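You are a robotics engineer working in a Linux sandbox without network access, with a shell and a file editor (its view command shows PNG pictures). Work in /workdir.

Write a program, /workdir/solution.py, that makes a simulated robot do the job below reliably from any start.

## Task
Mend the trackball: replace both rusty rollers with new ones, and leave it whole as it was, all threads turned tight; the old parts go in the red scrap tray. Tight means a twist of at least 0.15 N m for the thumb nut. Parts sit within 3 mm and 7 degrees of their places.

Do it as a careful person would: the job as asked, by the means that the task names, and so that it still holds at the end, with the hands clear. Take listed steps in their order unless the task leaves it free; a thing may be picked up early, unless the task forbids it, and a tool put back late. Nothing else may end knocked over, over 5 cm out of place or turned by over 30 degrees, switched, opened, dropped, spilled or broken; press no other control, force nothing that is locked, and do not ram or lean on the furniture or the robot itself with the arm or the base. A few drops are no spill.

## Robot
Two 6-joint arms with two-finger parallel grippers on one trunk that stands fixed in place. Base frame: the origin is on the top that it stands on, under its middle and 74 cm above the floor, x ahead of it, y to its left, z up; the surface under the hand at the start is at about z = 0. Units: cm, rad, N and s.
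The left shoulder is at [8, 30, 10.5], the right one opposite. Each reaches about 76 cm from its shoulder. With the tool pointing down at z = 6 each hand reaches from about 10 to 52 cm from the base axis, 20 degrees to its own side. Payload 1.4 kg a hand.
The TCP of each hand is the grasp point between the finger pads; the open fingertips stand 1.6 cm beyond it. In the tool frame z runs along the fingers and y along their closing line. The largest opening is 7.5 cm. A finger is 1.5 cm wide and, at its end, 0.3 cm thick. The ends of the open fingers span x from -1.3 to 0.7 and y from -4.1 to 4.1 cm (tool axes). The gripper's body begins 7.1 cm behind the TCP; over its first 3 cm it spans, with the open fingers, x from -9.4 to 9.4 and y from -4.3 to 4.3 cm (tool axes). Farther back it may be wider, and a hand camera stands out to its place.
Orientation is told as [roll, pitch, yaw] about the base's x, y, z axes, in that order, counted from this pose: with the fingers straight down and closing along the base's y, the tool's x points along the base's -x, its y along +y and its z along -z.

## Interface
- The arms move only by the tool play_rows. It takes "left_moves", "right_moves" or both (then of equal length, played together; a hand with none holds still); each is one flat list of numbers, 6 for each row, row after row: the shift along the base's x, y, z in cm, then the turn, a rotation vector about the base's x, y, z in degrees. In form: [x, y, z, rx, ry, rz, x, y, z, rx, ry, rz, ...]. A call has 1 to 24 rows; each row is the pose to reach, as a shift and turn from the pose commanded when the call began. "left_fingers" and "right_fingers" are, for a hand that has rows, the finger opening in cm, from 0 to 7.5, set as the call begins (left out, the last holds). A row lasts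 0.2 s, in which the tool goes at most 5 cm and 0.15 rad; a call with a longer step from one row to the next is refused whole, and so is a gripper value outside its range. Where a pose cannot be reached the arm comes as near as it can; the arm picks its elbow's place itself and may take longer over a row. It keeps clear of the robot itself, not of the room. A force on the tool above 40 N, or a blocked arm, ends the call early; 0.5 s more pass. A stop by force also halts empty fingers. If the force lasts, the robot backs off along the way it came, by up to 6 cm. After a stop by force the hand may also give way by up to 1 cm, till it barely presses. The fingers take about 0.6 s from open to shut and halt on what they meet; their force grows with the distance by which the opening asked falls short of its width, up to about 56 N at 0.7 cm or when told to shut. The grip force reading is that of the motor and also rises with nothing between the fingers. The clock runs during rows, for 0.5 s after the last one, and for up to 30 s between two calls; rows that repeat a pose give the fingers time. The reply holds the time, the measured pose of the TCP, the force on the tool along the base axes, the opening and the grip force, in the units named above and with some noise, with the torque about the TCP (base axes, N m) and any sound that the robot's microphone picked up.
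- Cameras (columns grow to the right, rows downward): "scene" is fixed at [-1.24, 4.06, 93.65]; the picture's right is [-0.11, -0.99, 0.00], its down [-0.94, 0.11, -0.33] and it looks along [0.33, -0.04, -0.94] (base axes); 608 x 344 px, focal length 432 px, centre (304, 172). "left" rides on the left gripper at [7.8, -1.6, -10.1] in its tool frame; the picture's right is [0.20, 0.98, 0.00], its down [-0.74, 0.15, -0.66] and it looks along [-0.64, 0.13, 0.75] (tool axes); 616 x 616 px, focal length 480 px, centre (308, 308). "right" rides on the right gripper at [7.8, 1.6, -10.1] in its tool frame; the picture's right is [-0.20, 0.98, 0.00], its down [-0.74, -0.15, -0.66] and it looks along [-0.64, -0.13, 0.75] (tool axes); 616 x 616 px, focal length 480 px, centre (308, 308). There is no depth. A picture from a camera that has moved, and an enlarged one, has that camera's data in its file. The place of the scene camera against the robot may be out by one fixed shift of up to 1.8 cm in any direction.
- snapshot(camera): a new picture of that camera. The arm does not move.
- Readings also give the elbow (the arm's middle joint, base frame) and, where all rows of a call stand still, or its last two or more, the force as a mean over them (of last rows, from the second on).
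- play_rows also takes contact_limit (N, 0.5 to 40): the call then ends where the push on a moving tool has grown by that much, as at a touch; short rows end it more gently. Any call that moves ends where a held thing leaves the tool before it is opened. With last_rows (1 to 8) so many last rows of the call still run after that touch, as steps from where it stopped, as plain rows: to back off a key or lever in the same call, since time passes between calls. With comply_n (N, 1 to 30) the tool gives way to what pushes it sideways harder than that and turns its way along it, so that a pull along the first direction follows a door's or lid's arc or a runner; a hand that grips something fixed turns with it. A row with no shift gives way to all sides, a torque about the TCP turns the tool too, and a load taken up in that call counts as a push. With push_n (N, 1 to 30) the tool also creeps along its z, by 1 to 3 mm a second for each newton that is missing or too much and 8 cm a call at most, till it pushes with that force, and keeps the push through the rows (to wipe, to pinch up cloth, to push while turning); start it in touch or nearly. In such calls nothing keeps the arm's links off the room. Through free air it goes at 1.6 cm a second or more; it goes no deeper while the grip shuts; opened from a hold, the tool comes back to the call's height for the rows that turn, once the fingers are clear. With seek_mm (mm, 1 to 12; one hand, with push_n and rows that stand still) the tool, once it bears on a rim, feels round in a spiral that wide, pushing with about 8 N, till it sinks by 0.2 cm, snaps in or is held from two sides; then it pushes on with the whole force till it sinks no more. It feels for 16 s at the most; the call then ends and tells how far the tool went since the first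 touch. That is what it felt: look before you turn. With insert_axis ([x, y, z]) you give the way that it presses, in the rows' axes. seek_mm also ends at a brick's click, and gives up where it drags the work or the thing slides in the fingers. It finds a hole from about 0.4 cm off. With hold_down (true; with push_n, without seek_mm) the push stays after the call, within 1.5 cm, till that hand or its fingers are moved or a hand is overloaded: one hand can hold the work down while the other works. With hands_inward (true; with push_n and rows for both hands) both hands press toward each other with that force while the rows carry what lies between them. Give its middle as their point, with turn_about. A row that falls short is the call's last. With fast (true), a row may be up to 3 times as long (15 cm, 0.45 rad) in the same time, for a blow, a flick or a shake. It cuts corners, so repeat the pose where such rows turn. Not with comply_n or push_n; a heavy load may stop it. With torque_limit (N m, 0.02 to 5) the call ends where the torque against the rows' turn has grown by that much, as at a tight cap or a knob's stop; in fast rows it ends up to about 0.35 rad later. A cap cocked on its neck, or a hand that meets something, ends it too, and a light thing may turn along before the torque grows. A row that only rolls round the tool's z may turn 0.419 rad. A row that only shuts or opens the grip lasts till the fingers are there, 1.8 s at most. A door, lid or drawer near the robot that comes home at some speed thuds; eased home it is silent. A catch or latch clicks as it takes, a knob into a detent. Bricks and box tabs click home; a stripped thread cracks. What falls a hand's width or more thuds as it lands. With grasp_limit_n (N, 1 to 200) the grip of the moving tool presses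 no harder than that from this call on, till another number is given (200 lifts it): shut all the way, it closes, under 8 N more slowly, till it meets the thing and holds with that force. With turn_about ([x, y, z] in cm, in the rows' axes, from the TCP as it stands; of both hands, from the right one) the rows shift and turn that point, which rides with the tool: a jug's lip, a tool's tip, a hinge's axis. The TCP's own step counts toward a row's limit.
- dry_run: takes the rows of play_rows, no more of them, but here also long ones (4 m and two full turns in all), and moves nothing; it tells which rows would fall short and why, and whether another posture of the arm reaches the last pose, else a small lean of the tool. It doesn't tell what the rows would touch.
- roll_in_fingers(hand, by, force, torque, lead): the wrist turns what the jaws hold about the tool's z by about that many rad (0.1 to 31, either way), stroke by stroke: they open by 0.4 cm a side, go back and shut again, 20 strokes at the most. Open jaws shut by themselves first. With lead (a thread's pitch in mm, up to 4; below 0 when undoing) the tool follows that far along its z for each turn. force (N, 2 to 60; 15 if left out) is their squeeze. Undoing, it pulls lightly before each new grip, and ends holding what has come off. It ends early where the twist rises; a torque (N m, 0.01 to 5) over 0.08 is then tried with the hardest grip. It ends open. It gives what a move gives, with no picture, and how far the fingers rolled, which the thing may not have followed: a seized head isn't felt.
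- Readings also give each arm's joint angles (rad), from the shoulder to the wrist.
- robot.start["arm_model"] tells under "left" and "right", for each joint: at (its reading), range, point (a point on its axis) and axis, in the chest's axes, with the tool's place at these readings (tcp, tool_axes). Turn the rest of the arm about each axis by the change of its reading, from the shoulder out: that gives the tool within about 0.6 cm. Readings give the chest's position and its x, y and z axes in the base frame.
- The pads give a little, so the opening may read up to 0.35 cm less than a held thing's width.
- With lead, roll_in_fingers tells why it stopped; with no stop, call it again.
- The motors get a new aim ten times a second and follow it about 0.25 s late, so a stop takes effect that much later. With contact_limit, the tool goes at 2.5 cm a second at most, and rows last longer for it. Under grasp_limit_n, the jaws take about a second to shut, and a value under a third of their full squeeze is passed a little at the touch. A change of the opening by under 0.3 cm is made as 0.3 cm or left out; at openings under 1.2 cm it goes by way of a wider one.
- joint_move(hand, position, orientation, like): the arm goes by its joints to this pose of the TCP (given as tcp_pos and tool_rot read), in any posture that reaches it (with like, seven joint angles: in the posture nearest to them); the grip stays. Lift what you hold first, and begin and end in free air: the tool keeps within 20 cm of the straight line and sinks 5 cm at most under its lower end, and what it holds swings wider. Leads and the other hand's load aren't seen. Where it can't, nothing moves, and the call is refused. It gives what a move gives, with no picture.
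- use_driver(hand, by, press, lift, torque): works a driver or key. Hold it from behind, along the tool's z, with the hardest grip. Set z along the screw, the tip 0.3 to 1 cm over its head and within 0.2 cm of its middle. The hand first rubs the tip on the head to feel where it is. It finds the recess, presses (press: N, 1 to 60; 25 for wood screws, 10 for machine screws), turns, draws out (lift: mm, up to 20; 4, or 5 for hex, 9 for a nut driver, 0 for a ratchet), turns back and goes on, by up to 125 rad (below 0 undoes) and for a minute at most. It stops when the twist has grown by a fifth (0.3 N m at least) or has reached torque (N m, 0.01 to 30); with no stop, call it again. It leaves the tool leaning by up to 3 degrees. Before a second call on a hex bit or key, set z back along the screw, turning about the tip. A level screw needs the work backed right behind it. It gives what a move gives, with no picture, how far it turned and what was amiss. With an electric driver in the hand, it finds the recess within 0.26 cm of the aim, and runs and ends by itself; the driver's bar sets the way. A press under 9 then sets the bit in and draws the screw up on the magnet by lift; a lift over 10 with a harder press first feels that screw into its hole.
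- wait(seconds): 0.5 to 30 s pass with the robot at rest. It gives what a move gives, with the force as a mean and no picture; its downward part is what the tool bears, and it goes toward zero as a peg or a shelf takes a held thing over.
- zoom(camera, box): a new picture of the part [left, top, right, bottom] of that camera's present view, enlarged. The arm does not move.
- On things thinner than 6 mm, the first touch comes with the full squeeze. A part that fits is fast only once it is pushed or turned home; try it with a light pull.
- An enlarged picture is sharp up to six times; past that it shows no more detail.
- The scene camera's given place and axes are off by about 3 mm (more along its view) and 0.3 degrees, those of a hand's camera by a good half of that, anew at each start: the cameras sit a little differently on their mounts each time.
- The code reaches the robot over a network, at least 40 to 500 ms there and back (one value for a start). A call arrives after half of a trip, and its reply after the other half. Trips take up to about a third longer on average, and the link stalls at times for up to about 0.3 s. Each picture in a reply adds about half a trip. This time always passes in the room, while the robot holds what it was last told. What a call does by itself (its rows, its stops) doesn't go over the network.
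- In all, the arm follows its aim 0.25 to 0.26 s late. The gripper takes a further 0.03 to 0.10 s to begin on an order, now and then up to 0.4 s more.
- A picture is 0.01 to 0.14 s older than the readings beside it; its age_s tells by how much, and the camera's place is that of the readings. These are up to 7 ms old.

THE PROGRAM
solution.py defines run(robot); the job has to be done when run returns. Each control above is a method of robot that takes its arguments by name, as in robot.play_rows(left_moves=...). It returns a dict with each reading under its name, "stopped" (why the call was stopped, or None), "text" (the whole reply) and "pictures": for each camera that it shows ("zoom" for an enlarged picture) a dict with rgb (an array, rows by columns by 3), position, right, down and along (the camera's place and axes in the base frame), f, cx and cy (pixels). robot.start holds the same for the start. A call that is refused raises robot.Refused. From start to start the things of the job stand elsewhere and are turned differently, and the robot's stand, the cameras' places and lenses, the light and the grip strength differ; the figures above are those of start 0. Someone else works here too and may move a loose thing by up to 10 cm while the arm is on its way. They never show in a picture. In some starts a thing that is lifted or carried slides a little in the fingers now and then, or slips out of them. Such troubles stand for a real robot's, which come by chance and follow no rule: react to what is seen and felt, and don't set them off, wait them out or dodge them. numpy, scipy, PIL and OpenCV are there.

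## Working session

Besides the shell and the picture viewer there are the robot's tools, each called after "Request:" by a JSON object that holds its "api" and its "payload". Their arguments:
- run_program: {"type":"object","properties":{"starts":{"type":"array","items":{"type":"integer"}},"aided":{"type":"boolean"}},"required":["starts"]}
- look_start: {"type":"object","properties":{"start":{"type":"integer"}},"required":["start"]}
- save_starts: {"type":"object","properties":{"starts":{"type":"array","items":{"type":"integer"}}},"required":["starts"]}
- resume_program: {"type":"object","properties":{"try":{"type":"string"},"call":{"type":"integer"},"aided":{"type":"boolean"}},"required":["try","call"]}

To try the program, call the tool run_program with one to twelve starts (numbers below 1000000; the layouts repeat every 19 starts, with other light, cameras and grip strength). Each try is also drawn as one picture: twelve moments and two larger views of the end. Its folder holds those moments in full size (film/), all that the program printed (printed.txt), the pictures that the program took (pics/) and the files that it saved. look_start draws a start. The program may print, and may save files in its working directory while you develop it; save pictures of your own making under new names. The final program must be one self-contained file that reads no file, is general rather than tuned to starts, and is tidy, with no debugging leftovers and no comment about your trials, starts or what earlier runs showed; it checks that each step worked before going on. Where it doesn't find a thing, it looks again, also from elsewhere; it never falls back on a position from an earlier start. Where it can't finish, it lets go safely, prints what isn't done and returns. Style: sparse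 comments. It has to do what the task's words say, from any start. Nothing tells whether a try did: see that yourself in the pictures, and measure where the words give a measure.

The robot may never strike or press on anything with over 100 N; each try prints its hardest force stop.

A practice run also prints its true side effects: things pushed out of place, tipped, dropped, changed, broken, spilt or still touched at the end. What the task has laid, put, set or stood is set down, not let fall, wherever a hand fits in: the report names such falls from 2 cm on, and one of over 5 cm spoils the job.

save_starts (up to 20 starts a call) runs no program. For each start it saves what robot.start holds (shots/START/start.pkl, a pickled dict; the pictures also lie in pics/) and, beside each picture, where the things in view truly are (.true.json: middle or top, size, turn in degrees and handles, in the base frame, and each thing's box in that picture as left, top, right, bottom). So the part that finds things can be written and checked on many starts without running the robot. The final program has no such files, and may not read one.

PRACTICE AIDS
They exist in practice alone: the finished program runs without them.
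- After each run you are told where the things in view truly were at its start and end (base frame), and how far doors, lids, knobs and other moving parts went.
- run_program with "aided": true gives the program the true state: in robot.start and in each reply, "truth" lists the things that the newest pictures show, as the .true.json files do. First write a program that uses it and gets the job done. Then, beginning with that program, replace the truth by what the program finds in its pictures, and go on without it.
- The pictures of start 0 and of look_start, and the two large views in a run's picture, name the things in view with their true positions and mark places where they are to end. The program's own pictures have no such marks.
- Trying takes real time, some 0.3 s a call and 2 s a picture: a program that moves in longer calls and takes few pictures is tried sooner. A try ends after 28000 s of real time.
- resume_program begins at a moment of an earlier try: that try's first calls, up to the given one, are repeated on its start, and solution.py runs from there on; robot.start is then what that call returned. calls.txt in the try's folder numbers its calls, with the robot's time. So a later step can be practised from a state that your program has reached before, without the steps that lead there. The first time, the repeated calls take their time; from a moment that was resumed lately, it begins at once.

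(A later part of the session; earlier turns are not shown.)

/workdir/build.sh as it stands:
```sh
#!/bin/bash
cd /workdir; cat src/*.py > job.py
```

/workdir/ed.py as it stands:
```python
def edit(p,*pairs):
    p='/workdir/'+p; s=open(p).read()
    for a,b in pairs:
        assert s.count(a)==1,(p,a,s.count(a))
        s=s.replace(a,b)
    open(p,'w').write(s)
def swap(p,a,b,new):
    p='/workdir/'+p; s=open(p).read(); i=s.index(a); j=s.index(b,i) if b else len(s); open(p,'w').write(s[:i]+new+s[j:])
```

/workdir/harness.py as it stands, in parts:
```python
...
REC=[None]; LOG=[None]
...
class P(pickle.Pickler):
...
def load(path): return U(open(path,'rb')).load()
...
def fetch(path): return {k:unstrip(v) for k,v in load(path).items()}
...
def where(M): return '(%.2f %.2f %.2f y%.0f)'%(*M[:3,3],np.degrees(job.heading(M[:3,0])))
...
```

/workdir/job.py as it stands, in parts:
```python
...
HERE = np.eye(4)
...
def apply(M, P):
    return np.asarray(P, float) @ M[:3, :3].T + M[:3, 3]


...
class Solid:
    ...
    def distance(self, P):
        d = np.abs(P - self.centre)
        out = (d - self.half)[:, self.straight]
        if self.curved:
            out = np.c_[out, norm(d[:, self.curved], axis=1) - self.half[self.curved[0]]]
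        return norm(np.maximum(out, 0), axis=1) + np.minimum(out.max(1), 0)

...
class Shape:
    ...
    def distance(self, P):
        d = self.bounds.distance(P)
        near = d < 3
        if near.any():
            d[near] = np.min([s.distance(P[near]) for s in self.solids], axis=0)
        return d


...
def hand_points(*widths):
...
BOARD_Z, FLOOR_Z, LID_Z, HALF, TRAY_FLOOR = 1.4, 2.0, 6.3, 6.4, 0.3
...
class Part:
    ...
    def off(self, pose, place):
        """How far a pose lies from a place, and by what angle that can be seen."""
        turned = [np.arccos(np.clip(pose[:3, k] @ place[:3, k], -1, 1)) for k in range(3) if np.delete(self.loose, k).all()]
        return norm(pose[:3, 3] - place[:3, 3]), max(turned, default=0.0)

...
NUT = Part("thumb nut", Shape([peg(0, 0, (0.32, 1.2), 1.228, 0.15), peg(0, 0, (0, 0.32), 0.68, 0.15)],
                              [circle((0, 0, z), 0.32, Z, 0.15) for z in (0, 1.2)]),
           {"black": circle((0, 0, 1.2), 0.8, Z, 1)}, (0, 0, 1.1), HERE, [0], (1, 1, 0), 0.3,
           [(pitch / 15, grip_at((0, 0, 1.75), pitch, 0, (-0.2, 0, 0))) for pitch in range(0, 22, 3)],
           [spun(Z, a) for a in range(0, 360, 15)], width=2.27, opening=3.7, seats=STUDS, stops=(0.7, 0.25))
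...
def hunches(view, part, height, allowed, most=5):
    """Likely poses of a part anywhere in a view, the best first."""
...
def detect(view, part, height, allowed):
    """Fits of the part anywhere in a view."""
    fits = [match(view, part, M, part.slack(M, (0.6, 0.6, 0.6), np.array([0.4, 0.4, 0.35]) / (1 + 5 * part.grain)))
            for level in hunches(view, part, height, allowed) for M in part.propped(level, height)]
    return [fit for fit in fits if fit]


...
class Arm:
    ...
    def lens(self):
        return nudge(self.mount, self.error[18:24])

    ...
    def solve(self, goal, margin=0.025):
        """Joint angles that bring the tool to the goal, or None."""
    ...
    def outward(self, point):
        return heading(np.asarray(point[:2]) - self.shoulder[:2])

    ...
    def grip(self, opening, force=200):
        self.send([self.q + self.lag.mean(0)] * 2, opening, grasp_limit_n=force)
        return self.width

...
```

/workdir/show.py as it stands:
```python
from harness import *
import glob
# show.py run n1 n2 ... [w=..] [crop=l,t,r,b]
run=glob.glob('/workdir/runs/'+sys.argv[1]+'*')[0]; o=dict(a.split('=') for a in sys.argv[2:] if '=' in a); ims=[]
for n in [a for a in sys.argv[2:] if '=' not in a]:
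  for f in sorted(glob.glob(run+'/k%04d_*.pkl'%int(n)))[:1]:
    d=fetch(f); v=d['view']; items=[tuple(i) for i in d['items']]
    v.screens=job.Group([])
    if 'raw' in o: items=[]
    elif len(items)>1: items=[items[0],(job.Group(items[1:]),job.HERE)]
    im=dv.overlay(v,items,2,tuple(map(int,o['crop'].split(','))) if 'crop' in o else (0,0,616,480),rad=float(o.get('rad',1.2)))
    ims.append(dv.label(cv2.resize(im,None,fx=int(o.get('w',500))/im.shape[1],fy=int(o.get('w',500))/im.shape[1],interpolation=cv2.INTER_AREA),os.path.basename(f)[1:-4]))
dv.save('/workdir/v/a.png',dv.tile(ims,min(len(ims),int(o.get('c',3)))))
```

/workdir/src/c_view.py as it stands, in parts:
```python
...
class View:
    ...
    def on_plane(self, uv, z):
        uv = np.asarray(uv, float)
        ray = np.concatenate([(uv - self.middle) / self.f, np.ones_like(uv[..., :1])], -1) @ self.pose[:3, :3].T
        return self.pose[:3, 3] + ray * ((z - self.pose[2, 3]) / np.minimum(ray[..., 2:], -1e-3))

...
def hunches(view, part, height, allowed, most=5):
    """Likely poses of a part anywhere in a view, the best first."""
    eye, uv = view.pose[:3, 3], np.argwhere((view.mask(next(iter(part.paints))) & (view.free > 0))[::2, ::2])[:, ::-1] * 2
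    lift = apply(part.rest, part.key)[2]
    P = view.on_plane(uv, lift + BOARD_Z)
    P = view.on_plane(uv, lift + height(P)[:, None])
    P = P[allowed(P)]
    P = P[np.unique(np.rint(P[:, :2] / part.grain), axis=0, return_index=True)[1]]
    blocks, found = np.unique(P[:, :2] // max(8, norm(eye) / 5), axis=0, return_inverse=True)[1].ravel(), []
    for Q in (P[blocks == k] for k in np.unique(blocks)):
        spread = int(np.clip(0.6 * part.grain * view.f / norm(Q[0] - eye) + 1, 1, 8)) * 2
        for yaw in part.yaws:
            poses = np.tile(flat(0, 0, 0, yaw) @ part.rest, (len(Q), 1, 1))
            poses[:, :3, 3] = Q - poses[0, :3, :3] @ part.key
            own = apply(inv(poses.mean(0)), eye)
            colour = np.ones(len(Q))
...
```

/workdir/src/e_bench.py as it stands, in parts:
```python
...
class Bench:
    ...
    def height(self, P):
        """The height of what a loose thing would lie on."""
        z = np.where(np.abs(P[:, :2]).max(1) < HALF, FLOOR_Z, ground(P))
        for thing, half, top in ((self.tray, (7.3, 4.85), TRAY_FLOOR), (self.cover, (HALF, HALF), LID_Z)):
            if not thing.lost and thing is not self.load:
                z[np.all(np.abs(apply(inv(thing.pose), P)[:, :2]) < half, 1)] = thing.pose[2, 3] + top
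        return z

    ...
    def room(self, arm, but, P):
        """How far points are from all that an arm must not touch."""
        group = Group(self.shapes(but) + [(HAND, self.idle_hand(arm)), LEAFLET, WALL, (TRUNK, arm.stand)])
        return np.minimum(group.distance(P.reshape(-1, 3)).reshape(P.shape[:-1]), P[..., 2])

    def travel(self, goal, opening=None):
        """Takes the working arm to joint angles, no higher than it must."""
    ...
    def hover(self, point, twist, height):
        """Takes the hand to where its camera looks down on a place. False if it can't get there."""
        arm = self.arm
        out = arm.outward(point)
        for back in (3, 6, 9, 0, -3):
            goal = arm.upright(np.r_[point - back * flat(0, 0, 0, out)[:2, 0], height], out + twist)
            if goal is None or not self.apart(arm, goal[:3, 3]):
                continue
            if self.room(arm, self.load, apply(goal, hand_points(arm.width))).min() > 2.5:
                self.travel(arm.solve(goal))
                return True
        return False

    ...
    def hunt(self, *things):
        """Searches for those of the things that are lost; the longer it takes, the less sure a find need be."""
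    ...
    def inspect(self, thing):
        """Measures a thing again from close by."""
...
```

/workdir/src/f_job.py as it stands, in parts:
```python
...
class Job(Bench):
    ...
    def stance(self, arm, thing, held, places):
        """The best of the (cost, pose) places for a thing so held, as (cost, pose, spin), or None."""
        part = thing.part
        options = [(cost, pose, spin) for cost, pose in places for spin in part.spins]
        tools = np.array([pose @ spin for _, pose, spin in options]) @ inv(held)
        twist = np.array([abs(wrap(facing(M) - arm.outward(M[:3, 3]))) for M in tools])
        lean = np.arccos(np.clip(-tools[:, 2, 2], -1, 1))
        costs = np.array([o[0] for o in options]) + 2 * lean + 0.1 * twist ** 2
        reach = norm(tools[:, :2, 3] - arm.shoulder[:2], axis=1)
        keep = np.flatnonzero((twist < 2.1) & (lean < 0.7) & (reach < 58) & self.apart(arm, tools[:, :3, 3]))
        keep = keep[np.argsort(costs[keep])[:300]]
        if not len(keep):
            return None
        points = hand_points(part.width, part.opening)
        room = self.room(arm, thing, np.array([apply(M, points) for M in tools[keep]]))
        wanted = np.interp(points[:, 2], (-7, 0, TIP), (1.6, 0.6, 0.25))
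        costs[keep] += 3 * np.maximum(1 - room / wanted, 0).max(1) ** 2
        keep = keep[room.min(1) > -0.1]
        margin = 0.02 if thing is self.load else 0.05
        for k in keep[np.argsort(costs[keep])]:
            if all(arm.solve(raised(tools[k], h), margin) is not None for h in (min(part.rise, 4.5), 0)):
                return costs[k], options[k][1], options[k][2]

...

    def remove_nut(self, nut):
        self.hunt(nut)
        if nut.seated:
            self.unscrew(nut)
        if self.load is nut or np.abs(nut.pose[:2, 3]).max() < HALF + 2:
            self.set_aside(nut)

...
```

```bash
cd /workdir && cat src/d_arm.py
```

```text
# ---------------------------------------------------------------- arms

JOINTS = [0, 1, 3, 4, 5, 6]
FRICTION = np.array([4.0, 10.0, 6.0, 4.5, 5.0, 4.5]) * 1e-3
BENT = 0.35
PARKED = {"left": (25, 40, 10), "right": (25, -33, 10)}
PLAY = np.array([2.0, 4.0, 3.0, 3.0, 3.0, 3.0]) * 1e-3


def read_tool(reply, hand):
    return frame(reply[hand + "_tcp_pos"], Rotation.from_euler("xyz", reply[hand + "_tool_rot"]).as_matrix() @ DOWN)


def lever(r):
    """Turns a shift and turn about one point into those about a point r from it."""
    A = np.eye(6)
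    A[:3, 3:] = np.cross(np.eye(3), r).T
    return A


def blend(a, b, step=0.12):
    n = int(np.abs((b - a) * (1.4, 1.4, 1.2, 1, 1, 0.9)).max() / step) + 1
    return [a + (b - a) * (k + 1) / n for k in range(n)]


def root(covariance):
    value, axes = np.linalg.eigh(covariance)
    return axes * np.sqrt(np.maximum(value, 1e-12))


class Arm:
    """One arm, commanded in the trackball's frame. A filter learns from pictures how its readings err."""

    def __init__(self, robot, hand, pair):
        self.robot, self.hand, self.pair, self.reply = robot, hand, pair, robot.start
        model, chest = robot.start["arm_model"][hand], robot.start
        body = frame(chest["chest position"], np.array(chest["chest axes"]).T)
        self.zero, self.range = np.array(model["at"])[JOINTS], np.array(model["range"])[JOINTS]
        self.points = apply(body, model["point"])[JOINTS]
        self.axes = unit(np.array(model["axis"])[JOINTS] @ body[:3, :3].T)
        self.home = body @ frame(model["tcp"], Rotation.from_matrix(np.array(model["tool_axes"]).T).as_matrix())
        self.q = self.invert(read_tool(robot.start, hand), self.zero, self.read)
        self.aim = self.q.copy()
        self.lag = np.array([-FRICTION, FRICTION])
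        self.stated_mount = inv(read_tool(robot.start, hand)) @ View(robot.start["pictures"][hand]).pose
        self.mount, self.base, self.calibrated = self.stated_mount, np.eye(4), False
        # errors: lasting joint offsets, passing ones, the stand's place, the camera's mount, the case's play
        self.error = np.zeros(27)
        self.doubt = np.diag(np.r_[0.025, 0.025, 0.03, 0.04, 0.05, 0.05, PLAY,
                                   2.0, 2.0, 0.2, 0.003, 0.003, 0.05, [0.06] * 3, [0.003] * 3, 0.04, 0.04, 0.004] ** 2)
        self.parked = self.above(frame(PARKED[hand], pointing(0)), 5)

    @property
    def width(self):
        return self.reply[self.hand + "_width"]

    @property
    def stand(self):
        return nudge(self.base, self.error[12:18])

    @property
    def shoulder(self):
        return apply(self.stand, self.points[0])

    def chain(self, q):
        M, axes, points = np.eye(4), [], []
        for axis, point, angle in zip(self.axes, self.points, q - self.zero):
            axes.append(M[:3, :3] @ axis), points.append(apply(M, point))
            R = turn(axis * angle)
            M = M @ frame(point - R @ point, R)
        return M @ self.home, axes, points

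    def joints(self, q):
        return apply(self.stand, self.chain(q)[2])

    def elbow_room(self, q):
        return WALL[0].distance(self.joints(q)[2:3])[0] - 5.5

    def read(self, q):
        """The tool's pose as the motors tell it, and its Jacobian."""
        M, axes, points = self.chain(q)
        return M, np.vstack([np.cross(axes, M[:3, 3] - points).T, np.transpose(axes)])

    def true(self, q):
        M, J = self.read(q + self.error[:6] + self.error[6:12])
        B = self.stand
        return B @ M, np.vstack([B[:3, :3] @ J[:3], B[:3, :3] @ J[3:]])

    @property
    def tool(self):
        return self.true(self.q)[0]

    @property
    def lens(self):
        return nudge(self.mount, self.error[18:24])

    @staticmethod
    def invert(goal, q, model):
        weight = np.array([1, 1, 1, 20, 20, 20])
        for _ in range(30):
            M, J = model(q)
            e, J = gap(goal, M) * weight, J * weight[:, None]
            if norm(e) < 2e-3:
                return q
            step = np.linalg.solve(J.T @ J + 0.3 * np.eye(6), J.T @ e)
            q = q + step * min(1, 0.4 / np.abs(step).max())
        return None

    def solve(self, goal, margin=0.025):
        """Joint angles that bring the tool to the goal, or None."""
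        B = inv(self.stand) @ goal
        out = heading(B[:3, 3] - self.points[0])
        q = self.zero.copy()
        q[0] += out * self.axes[0, 2]
        q[5] += wrap(heading(B[:3, 1]) - np.pi / 2 - out) * self.axes[5, 2]
        q = self.invert(goal, q, self.true)
        if q is None or self.elbow_room(q) < 2.5 or self.bend(q) < BENT:
            return None
        return q if np.all(self.limited(q, margin) == q) else None

    def misread(self, q):
        """By how much the real angles exceed the readings, which err in the tool's lean far more than in its place."""
        offsets = self.error[:6]
        shift = self.home[:3, 3] - self.chain(self.zero + np.r_[0, 0, 0, offsets[3:]])[0][:3, 3]
        return offsets + np.linalg.lstsq(self.read(q + offsets)[1], np.r_[shift, 0, 0, 0], rcond=1e-4)[0]

    def bend(self, q):
        return q[2] + min(self.misread(q)[2] + 0.06, 0)

    def limited(self, q, margin):
        """The nearest angles that keep off the joints' stops, both as read and really."""
        off = self.misread(q)
        off -= np.clip(off, -0.035, 0.035)
        return np.clip(q, self.range[:, 0] + margin - np.minimum(off, 0), self.range[:, 1] - margin - np.maximum(off, 0))

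    def outward(self, point):
        return heading(np.asarray(point[:2]) - self.shoulder[:2])

    def yaw_at(self, place):
        """The way the hand faces, counted within half a turn of the way to a place."""
        out = self.outward(place[:3, 3])
        return out + wrap(facing(self.tool) - out)

    def upright(self, point, yaw):
        """The tool's pose at a point, leant outward little more than the wrist needs, or None."""
        for lean in range(4, 41, 2):
            M = frame(point, pointing(yaw, rad(lean), self.outward(point)))
            if self.solve(M, 0.08) is not None:
                return M

    def note(self, reply):
        self.reply = reply
        self.moved_to(self.invert(read_tool(reply, self.hand), self.aim, self.read))
        return reply

    def moved_to(self, q):
        keep = np.ones(27)
        keep[6:12] = np.exp(-norm((q - self.q) * (1, 1, 1, 1, 1, 0.3)) / 0.25)
        self.error *= keep
        self.doubt *= np.outer(keep, keep)
        self.doubt[6:12, 6:12] += np.diag(PLAY ** 2 * (1 - keep[6:12] ** 2))
        self.q = q

    def send(self, aims, opening=None, **options):
        """Plays joint aims as rows, split where a step is too long."""
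        poses, last, stride = [], self.aim, 3 if options.get("fast") else 1
        for aim in aims:
            d = gap(self.read(aim)[0], self.read(last)[0])
            n = int(max(norm(d[:3]) / 4.8, norm(d[3:]) / 0.147) / stride) + 1
            poses += [last + (aim - last) * (k + 1) / n for k in range(n)]
            last = aim
        if opening is not None:
            options[self.hand + "_fingers"] = float(np.clip(opening, 0, 7.5))
        for k in range(0, len(poses), 24):
            origin = self.read(self.aim)[0]
            rows = np.array([gap(self.read(q)[0], origin) for q in poses[k:k + 24]])
            rows[:, 3:] = np.degrees(rows[:, 3:])
            reply = self.robot.play_rows(**{self.hand + "_moves": rows.ravel().tolist()}, **options)
            self.aim = poses[k:k + 24][-1]
            self.note(reply)
            if reply["stopped"] or "out of reach" in reply["text"]:
                # a stop takes both hands' commands back to where they are
                for arm in self.pair if reply["stopped"] else [self]:
                    arm.note(reply)
                    arm.aim = arm.q.copy()
                return False
        return True

    def follow(self, path, learn=True, **options):
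        """Leads the joints along a path, with each aim ahead by what friction takes."""
        steps = np.diff([self.q] + list(path), axis=0)
        aims, way = [], np.zeros(6)
        for q, step in zip(path, steps):
            way = np.where(np.abs(step) > 3e-4, np.sign(step), way)
            aims.append(q + np.where(way > 0, self.lag[1], np.where(way < 0, self.lag[0], self.lag.mean(0))))
        done = self.send(aims, **options)
        if done and learn:
            for j in np.flatnonzero(np.abs(steps.sum(0)) > 0.015):
                side = int(way[j] > 0)
                self.lag[side, j] += 0.3 * np.clip(self.aim[j] - self.q[j] - self.lag[side, j], -0.006, 0.006)
        return done

    def leant(self, M, q, margin):
        """Angles near q that bring the tool to a pose, leant outward as far as the arm needs it."""
        across, lean = flat(0, 0, 0, self.outward(M[:3, 3]))[:3, 1], 0.0
        while lean < 1.2:
            found = self.invert(nudge(M, np.r_[0, 0, 0, -lean * across]), q, self.true)
            if found is None or self.bend(found) < min(BENT, self.bend(q) - 0.01):
                lean += 0.04
                continue
            allowed = self.limited(found, margin)
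            if found[3] - allowed[3] < 0.003:
                return allowed
            lean += 0.4 * (found[3] - allowed[3])
        raise Mishap("a place is out of the arm's reach")

    def line(self, goal, step=2.0):
        start = self.tool
        d = gap(goal, start)
        n = int(max(norm(d[:3]) / step, norm(d[3:]) / 0.13)) + 1
        path = [self.q]
        for k in range(n):
            path.append(self.leant(nudge(start, d * (k + 1) / n), path[-1], 0.012))
        return path[1:]

    def slide(self, goal, step=2.0, **options):
        return self.follow(self.line(goal, step), **options)

    def lifted(self, q, height):
        """The same posture with the tool at least so high."""
        M = self.true(q)[0]
        return self.leant(raised(M, max(height - M[2, 3], 0)), q, 0.02)

    def above(self, goal, height):
        q = self.solve(goal, 0.0)
        if q is None:
            raise Mishap("a place is out of the arm's reach")
        return self.lifted(q, goal[2, 3] + height)

    def settle(self, goal, within=0.04, tries=10):
        """Trims the tool's place, mostly with the wrist, whose friction leaves the finest steps."""
        goal, push = self.true(self.leant(goal, self.q, 0.012))[0], np.zeros(6)
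        for count in range(tries):
            M, J = self.true(self.q)
            e = gap(goal, M)
            if norm(e[:3] * (1, 1, 0.3)) < within + 0.001 * count ** 2 and norm(e[3:]) < 0.02 or norm(e[:3]) > 1.2:
                break
            weight = np.array([1, 1, 0.3, 2, 2, 2])
            free = np.ones(6, bool)
            for _ in range(2):
                step = np.zeros(6)
                step[free] = np.linalg.lstsq(J[:, free] * weight[:, None], e * weight, rcond=None)[0]
                free &= np.abs(step) > (0.003, 0.005, 0.004, 0, 0, 0.005)
            way = np.sign(step) * (np.abs(step) > 8e-4)
            push = np.clip(np.where(way == np.sign(push), push + 0.7 * step, 1e-6 * way), -0.025, 0.025)
            aim = self.q + step + push + np.where(way > 0, self.lag[1], np.where(way < 0, self.lag[0], self.lag.mean(0)))
            self.send([self.limited(aim, 0.004)])
        return gap(goal, self.tool)

    def grip(self, opening, force=200):
        self.send([self.q + self.lag.mean(0)] * 2, opening, grasp_limit_n=force)
        return self.width

    def look(self):
        view = View(self.robot.snapshot(camera=self.hand)["pictures"][self.hand])
        self.moved_to(self.invert(view.pose @ inv(self.stated_mount), self.q, self.read))
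        view.pose = self.lens
        view.free[int(0.78 * view.size[1]):] = 0
        for side in (-1, 1):
            P = finger_points(self.width, side)
            heel = np.array([(0.7, 2.3, -5), (0.7, 0, -5), (-5.5, 0, -5), (0.7, 2.3, -7), (0.7, 0, -7), (-5.5, 0, -7)])
            heel = (heel + (0, self.width / 2, 0)) * (1, side, 1)
            view.block(P[[0, 1, 3, 4, 5, 6, 7, 8]])
            view.block(np.vstack([P[[1, 2, 4, 7]], heel]))
        view.pose = self.tool @ self.lens
        return view

    def find_mount(self, picture):
        """Measures where the camera sits, from the open fingers in its picture."""
        view = View(picture)
        view.pose = self.stated_mount
        fit = Fit([view], fingers(self.width), np.eye(4), np.r_[[0.2] * 3, [0.002] * 3]).search()
        self.mount = inv(fit.pose) @ self.stated_mount
        return fit.quality

    def allow(self, shift, angle, play=False):
        """Allows that the board may have been pushed so far, or the case within its play on the board."""
        H = np.zeros((27, 3))
        H[[12, 13, 17, 24, 25, 26], [0, 1, 2] * 2] = np.outer((1, play), (shift, shift, angle)).ravel()
        H[12:14, 2] = np.cross(Z * angle, self.base[:3, 3])[:2]
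        self.doubt += H @ H.T

    def sensitivity(self, on_board):
        """How landmarks seem to shift and turn about their origin with each of the errors."""
        M, J = self.true(self.q)
        eye = (M @ self.lens)[:3, 3]
        J = lever(-M[:3, 3]) @ J
        return np.c_[-J, -J, -lever(-self.base[:3, 3]), -lever(-eye) @ np.kron(np.eye(2), M[:3, :3]),
                     np.eye(6)[:, [0, 1, 5]] * on_board]

    def sight(self, view, shape, on_board, least=0.35):
        """Fits landmarks in the view and corrects the arm and the view by them. None if they aren't seen."""
        H, guess = self.sensitivity(on_board), flat(*self.error[24:26], 0, self.error[26]) if on_board else HERE
        expected = H @ self.doubt @ H.T
        loose = expected + np.diag(np.r_[[0.05] * 3, [0.002] * 3] ** 2)
        fit = Fit([view], shape, guess, root(loose))
        if len(view.edges(shape, guess)) < 40:
            return None
        if norm(loose[:3, :3]) < 0.3 ** 2:
            fit.refine()
        if fit.quality < 0.5:
            fit = Fit([view], shape, guess, root(2 * loose)).search()
        if fit.quality < least or fit.count < 40:
            return None
        prior = inv(fit.slack @ fit.slack.T)
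        learnt = inv(fit.covariance) - prior
        noise = inv(learnt + 1e-3 * prior)
        seen = noise @ inv(fit.covariance) @ gap(fit.pose, guess)
        gain = self.doubt @ H.T @ inv(expected + noise)
        self.error += gain @ seen
        self.doubt = (np.eye(27) - gain @ H) @ self.doubt
        view.pose = self.tool @ self.lens
        return fit
```

```bash
cd /workdir && ls runs/039_start39 | head -80; awk '/STEP 6/{f=1} f' runs/039_start39/trace.txt | awk '/DROP/{f=1} f' | cut -c1-200 | head -70
```

```text
calls.txt
cp_00.pkl
cp_01.pkl
cp_02.pkl
cp_03.pkl
cp_04.pkl
cp_05.pkl
cp_06.pkl
cp_07.pkl
film
film.png
k0004_board.pkl
k0006_peer.pkl
k0008_peer.pkl
k0010_peer.pkl
k0017_spot001.pkl
k0017_spot002.pkl
k0017_spot003.pkl
k0017_spot004.pkl
k0019_peer.pkl
k0021_peer.pkl
k0023_peer.pkl
k0025_locate.pkl
k0027_locate.pkl
k0029_locate.pkl
k0031_gauge.pkl
k0036_gauge.pkl
k0042_gauge.pkl
k0046_gauge.pkl
k0051_gauge.pkl
k0056_gauge.pkl
k0061_gauge.pkl
k0066_gauge.pkl
k0070_gauge.pkl
k0081_gauge.pkl
k0090_gauge.pkl
k0104_load.pkl
k0108_load.pkl
k0112_peer.pkl
k0112_spot005.pkl
k0115_locate.pkl
k0115_spot006.pkl
k0119_peer.pkl
k0119_spot007.pkl
k0121_locate.pkl
k0121_spot008.pkl
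k0125_peer.pkl
k0125_spot009.pkl
k0127_peer.pkl
k0127_spot010.pkl
k0129_locate.pkl
k0129_spot011.pkl
k0133_peer.pkl
k0133_spot012.pkl
k0135_peer.pkl
k0135_spot013.pkl
k0137_peer.pkl
k0137_spot014.pkl
k0144_spot015.pkl
k0144_spot016.pkl
k0144_spot017.pkl
k0144_spot018.pkl
k0146_locate.pkl
k0146_spot019.pkl
k0150_peer.pkl
k0150_spot020.pkl
k0152_peer.pkl
k0152_spot021.pkl
k0154_peer.pkl
k0154_spot022.pkl
k0161_spot023.pkl
k0161_spot024.pkl
k0161_spot025.pkl
k0161_spot026.pkl
k0161_spot027.pkl
k0161_spot028.pkl
log.pkl
pics
printed.txt
solution.py
#105 DROP at (4.46 -8.32 10.09 y125 l2)
#107 MISHAP Mishap: the arm was stopped on its way
#107 RECOVER {'keep': True}
#108   load thumb nut None [0.00 0.00 0.00 0.0 0.0 0.0] (3.83 -9.20 7.82 y113) w0.00 case 0.64/219[-0.07 0.08 -0.07 -0.0 0.1 0.2] ar 0.61/147[-0.01 -0.03 0.06 0.0 -0.2 -0.1]
#109    grip (1.2,) (3.90 -9.30 9.43 y113 l2) F[-1.6, -0.5, -1.0] T[0.02, -0.03, 0.03] w1.18 g0
#111   travel right (1.65 -11.33 12.82 y46 l4) 3.2s
#112   peer (array([ 3.83, -9.2 ]), 0) case 0.62/353[0.01 0.14 0.01 0.2 -0.1 0.2] ar 0.63/166[-0.01 -0.01 0.01 -0.0 -0.1 -0.0]
#112   spot thumb nut ('0.62/1.00', '(4.19 -8.18 1.47 y-0)') 1.0s
#113   travel right (-6.58 -40.50 15.01 y-4 l3) 5.0s
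#114   travel left (4.28 -7.76 7.68 y-90 l1) 4.7s
#115   spot thumb nut None 0.0s
#115   locate thumb nut None None (4.19 -8.18 1.47 y-0)  case 0.60/145[0.30 0.05 -0.00 -0.0 0.0 0.2] ar 0.65/68[-0.01 0.01 0.03 -0.1 -0.2 0.1]
#115 MISHAP Mishap: a thumb nut is not where it was
#115 RECOVER {'keep': True}
#116    grip (4.9,) (4.59 -7.61 7.56 y-90 l1) F[2.5, -4.0, 1.5] T[0.01, 0.01, -0.02] w4.88 g0
#118   travel left (2.10 -6.02 12.92 y-45 l8) 2.6s
#119   peer (array([ 4.19, -8.18]), 0) case 0.71/166[-0.06 -0.01 -0.03 0.1 0.1 -0.2] ar 0.64/193[-0.04 0.01 0.05 -0.0 -0.1 -0.0]
#119   spot thumb nut ('0.76/0.61', '(4.29 -8.17 1.31 y-0)') 0.2s
#120   travel left (4.34 -7.82 7.52 y-90 l2) 3.7s
#121   spot thumb nut None 0.0s
#121   locate thumb nut None None (4.29 -8.17 1.31 y-0)  case 0.61/144[0.24 0.11 -0.04 -0.0 -0.1 0.3] ar 0.69/73[0.00 0.01 0.03 -0.1 -0.1 0.1]
#121 MISHAP Mishap: a thumb nut is not where it was
#121 RECOVER {'keep': False}
#122    grip (4.9,) (4.67 -7.55 7.49 y-89 l2) F[-0.7, 0.9, 0.0] T[0.03, 0.02, 0.01] w4.88 g0
#124   travel left (2.14 -6.05 12.97 y-45 l8) 2.6s
#125   peer (array([ 4.29, -8.17]), 0) case 0.70/164[-0.08 -0.07 -0.04 0.0 0.1 -0.2] ar 0.63/193[-0.03 0.00 0.03 -0.0 -0.0 -0.0]
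#125   spot thumb nut ('0.73/0.61', '(4.24 -8.11 1.40 y-0)') 0.3s
#126   travel left (2.20 -6.06 13.08 y30 l4) 4.1s
#127   peer (array([ 4.29, -8.17]), 1.3) case 0.62/370[0.00 0.07 0.01 0.1 0.0 0.0] ar 0.68/72[-0.03 -0.00 0.03 -0.0 -0.1 -0.0]
#127   spot thumb nut ('0.61/1.00', '(4.17 -8.13 1.60 y0)') 0.3s
#128   travel left (4.28 -7.82 7.57 y-90 l1) 5.7s
#129   spot thumb nut None 0.0s
#129   locate thumb nut None None (4.24 -8.11 1.40 y-0)  case 0.60/151[0.06 0.06 0.10 -0.0 -0.1 0.2] ar 0.69/63[-0.00 -0.00 -0.01 0.1 -0.1 0.0]
#129 MISHAP Mishap: a thumb nut is not where it was
#129 RECOVER {'keep': True}
#130    grip (4.9,) (4.34 -7.76 7.58 y-90 l1) F[-1.0, 1.3, -0.7] T[0.0, 0.02, -0.01] w4.88 g0
#132   travel left (2.06 -6.05 13.03 y-45 l8) 2.6s
#133   peer (array([ 4.24, -8.11]), 0) case 0.71/165[-0.04 -0.06 -0.03 0.0 0.0 -0.2] ar 0.63/192[-0.02 0.00 0.02 -0.0 -0.0 -0.0]
#133   spot thumb nut ('0.75/0.61', '(4.26 -8.14 1.35 y-0)') 0.5s
#134   travel left (1.98 -5.96 13.02 y30 l4) 4.2s
#135   peer (array([ 4.24, -8.11]), 1.3) case 0.63/385[0.02 0.07 0.02 0.1 -0.0 0.0] ar 0.68/71[-0.02 -0.00 0.02 -0.0 -0.1 -0.0]
#135   spot thumb nut ('0.58/1.00', '(4.15 -8.14 1.60 y-0)') 0.3s
#136   travel left (2.10 -6.07 12.74 y-119 l4) 5.8s
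#137   peer (array([ 4.24, -8.11]), -1.3) case 0.69/196[0.04 0.13 -0.05 0.2 0.1 0.2] ar 0.63/230[0.00 0.03 0.04 -0.1 -0.1 0.2]
#137   spot thumb nut None 0.3s
#138   travel left (-6.77 33.05 15.04 y0 l3) 5.3s
#144   scene shift [0.10 1.00 0.16 -0.4 0.0 -0.0] origin in base [32.4   7.75 -0.07] by scene [32.35  7.46 -0.1 ] 3.0s
#144   spot thumb nut ('0.51/0.64', '(-10.93 -28.22 1.49 y0)') 0.6s
#144   spot thumb nut ('0.64/1.00', '(4.20 -8.18 1.43 y-0)') 0.4s
#144   spot thumb nut None 0.6s
#144   spot thumb nut ('0.65/1.00', '(4.19 -8.15 1.44 y0)') 0.5s
#145   travel left (4.20 -7.99 7.65 y-90 l1) 10.6s
#146   spot thumb nut None 0.0s
#146   locate thumb nut None None (4.26 -8.14 1.35 y-0)  case 0.60/150[0.16 0.08 0.05 -0.0 -0.1 0.2] ar 0.69/69[0.00 -0.00 -0.01 0.0 -0.0 0.0]
#146 MISHAP Mishap: a thumb nut is not where it was
#146 RECOVER {'keep': True}
#147    grip (4.9,) (4.45 -7.80 7.71 y-90 l1) F[-0.2, -0.5, -0.4] T[-0.01, -0.01, 0.01] w4.88 g0
#149   travel left (2.09 -6.07 12.98 y-45 l8) 2.6s
#150   peer (array([ 4.26, -8.14]), 0) case 0.73/163[-0.05 -0.07 -0.04 0.0 0.1 -0.2] ar 0.63/193[-0.02 0.00 0.03 -0.0 -0.0 -0.1]
#150   spot thumb nut ('0.51/1.00', '(13.80 -18.46 2.16 y0)') 0.4s
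#151   travel left (2.08 -5.85 13.02 y30 l4) 4.2s
#152   peer (array([ 4.26, -8.14]), 1.3) case 0.62/366[0.03 0.05 0.02 0.1 -0.0 0.0] ar 0.67/71[-0.01 -0.00 0.02 -0.0 -0.1 -0.0]
#152   spot thumb nut ('0.57/1.00', '(4.17 -8.17 1.60 y-0)') 0.3s
#153   travel left (2.18 -6.11 12.66 y-119 l4) 5.8s
#154   peer (array([ 4.26, -8.14]), -1.3) case 0.68/196[0.03 0.09 -0.07 0.2 0.1 0.2] ar 0.64/230[0.01 0.02 0.03 -0.1 -0.1 0.2]
#154   spot thumb nut None 0.3s
#155   travel left (-6.76 33.07 15.28 y0 l3) 5.3s
#161   scene shift [0.03 1.09 0.15 -0.4 0.0 -0.1] origin in base [32.33  7.76 -0.08] by scene [32.34  7.46 -0.1 ] 3.2s
#161   spot thumb nut None 0.4s
#161   spot thumb nut ('0.63/1.00', '(4.19 -8.17 1.46 y-0)') 0.5s
```

```bash
cd /workdir && awk '/DROP/{f=1} f' runs/039_start45/trace.txt | cut -c1-200 | head -50
```

```text
#115 DROP at (3.38 -6.12 11.03 y49 l1)
#117 MISHAP Mishap: the arm was stopped on its way
#117 RECOVER {'keep': True}
#118   load thumb nut None [0.00 0.00 0.00 0.0 0.0 0.0] (3.16 -7.03 8.78 y37) w0.00 case 0.63/345[0.10 0.03 -0.03 0.0 -0.0 0.0] ar 0.53/96[0.01 0.01 -0.00 -0.0 0.0 0.1]
#119    grip (1.2,) (2.91 -7.18 10.43 y37 l0) F[-1.4, 1.7, -0.3] T[-0.01, 0.02, 0.02] w1.21 g0
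#121   travel left (1.13 -4.77 12.78 y-46 l3) 3.7s
#122   peer (array([ 3.16, -7.03]), 0) case 0.72/204[0.05 -0.01 -0.14 0.1 0.0 -0.1] ar 0.72/162[0.01 0.01 -0.01 -0.1 -0.2 0.1]
#122   spot thumb nut ('0.60/0.90', '(11.65 -29.91 2.82 y0)') 0.3s
#122 CHECKPOINT 07 t=203
```

```bash
cd /workdir && ls runs/039_start45 | grep k012; cat > t17.py <<'E'
from harness import *
from job import *
import glob
REC[0]=None
d=fetch(glob.glob('runs/039_start45/k0122_spot*.pkl')[0]); v=d['view']
n,(k,j)=load('runs/039_start45/cp_07.pkl')
nut=j.nuts[1]; nut.lost=True
def allowed(P): return np.all(np.abs(P[:, :2] + (8, 0)) < (25, 44), 1)
for M in hunches(v,NUT,j.height,allowed,most=10): print(where(M))
for f in detect(v,NUT,j.height,allowed): print(where(f.pose),f.quality,f.share,np.mean(v.screens.distance(apply(f.pose,NUT.shape.skin))<-0.24), NUT.off(f.pose,HERE)[1])
E
python t17.py; python show.py 039_start45 122 w=900
```

```text
k0122_peer.pkl
k0122_spot017.pkl
(6.18 -7.15 1.40 y0)
(12.13 -28.90 1.64 y0)
(11.65 -29.91 2.82 y0) 0.5981072284950704 0.8951612903225806 0.0 0.5191255161614695
```

View /workdir/v/a.png

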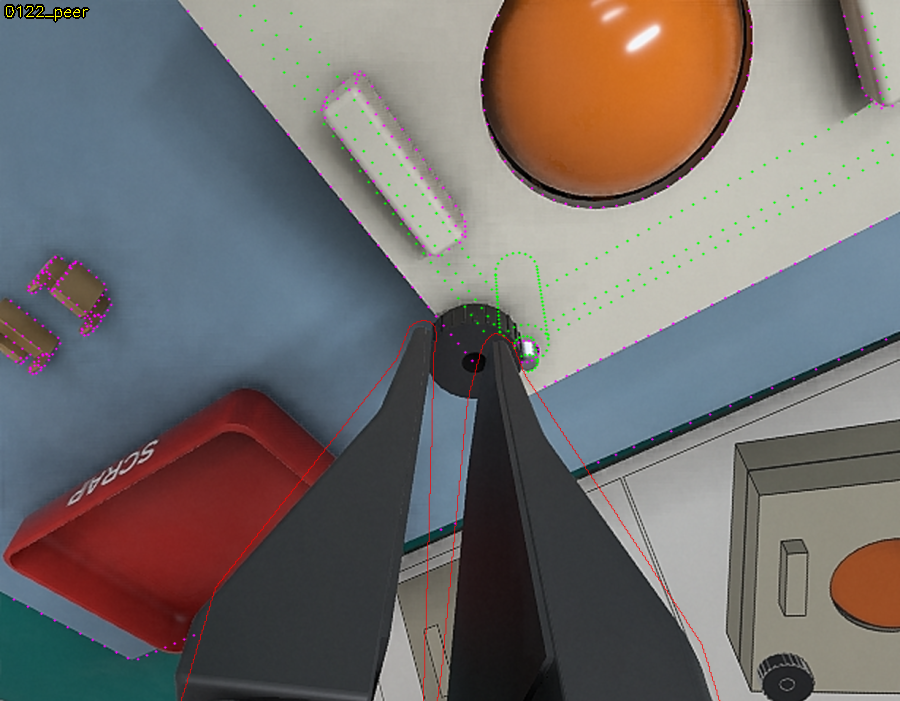

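```bash
cd /workdir && cat > /tmp/e1.py <<'E'
import sys; sys.path.insert(0,'/workdir')
from ed import edit
edit('src/c_view.py',
("""    P = view.on_plane(uv, lift + BOARD_Z)
    P = view.on_plane(uv, lift + height(P)[:, None])
""","""    P = np.vstack([view.on_plane(uv, lift + height(view.on_plane(uv, lift + z))[:, None]) for z in (BOARD_Z, LID_Z)])
"""),
("P = P[np.unique(np.rint(P[:, :2] / part.grain), axis=0, return_index=True)[1]]","P = P[np.unique(np.rint(P / part.grain), axis=0, return_index=True)[1]]"))
edit('src/e_bench.py',
("""        out = arm.outward(point)
        for back""","""        out, opening = arm.outward(point), arm.width if self.load else 7.5
        for back"""),
("""hand_points(arm.width))).min() > 2.5:
                self.travel(arm.solve(goal))
""","""hand_points(arm.width, opening))).min() > 2.5:
                self.travel(arm.solve(goal))
                if arm.width < opening - 1:
                    arm.grip(opening)
"""))
edit('src/f_job.py',
("""        keep = keep[room.min(1) > -0.1]
""","""        sight = np.linspace(apply(held, part.key), arm.lens[:3, 3], 14)[2:10]
        clear = self.room(arm, thing, np.array([apply(M, sight) for M in tools[keep]])).min(1)
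        costs[keep] += 3 * np.maximum(1 - clear / 0.6, 0) ** 2
        keep = keep[room.min(1) > -0.1]
"""),
("""    def remove_nut(self, nut):
        self.hunt(nut)
""","""    def remove_nut(self, nut):
        if nut.lost:
            self.inspect(nut)
"""))
E
python /tmp/e1.py && ./build.sh && python t17.py; grep -n CHECKPOINT runs/039_start{39,45}/trace.txt | tail -12; cat runs/039_start39/solution.py
```

```text
(6.18 -7.15 1.40 y0)
(12.13 -28.90 1.64 y0)
(11.65 -29.91 2.82 y0) 0.5981072284950704 0.8951612903225806 0.0 0.5191255161614695
runs/039_start39/trace.txt:31:#25 CHECKPOINT 04 t=47
runs/039_start39/trace.txt:35:#27 CHECKPOINT 05 t=50
runs/039_start39/trace.txt:39:#29 CHECKPOINT 06 t=54
runs/039_start39/trace.txt:156:#161 CHECKPOINT 07 t=255
runs/039_start45/trace.txt:1:#0 CHECKPOINT 00 t=0
runs/039_start45/trace.txt:3:#2 CHECKPOINT 01 t=4
runs/039_start45/trace.txt:13:#10 CHECKPOINT 02 t=19
runs/039_start45/trace.txt:47:#31 CHECKPOINT 03 t=66
runs/039_start45/trace.txt:51:#33 CHECKPOINT 04 t=70
runs/039_start45/trace.txt:56:#36 CHECKPOINT 05 t=78
runs/039_start45/trace.txt:60:#38 CHECKPOINT 06 t=81
runs/039_start45/trace.txt:111:#122 CHECKPOINT 07 t=203
import sys; sys.path.insert(0,"/workdir")
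from harness import *
import exp
def run(robot): exp.nutdrop(robot)
```

```bash
cd /workdir && cp runs/039_start39/solution.py solution.py && python -c "import job, exp"
```

```text
(no output)
```

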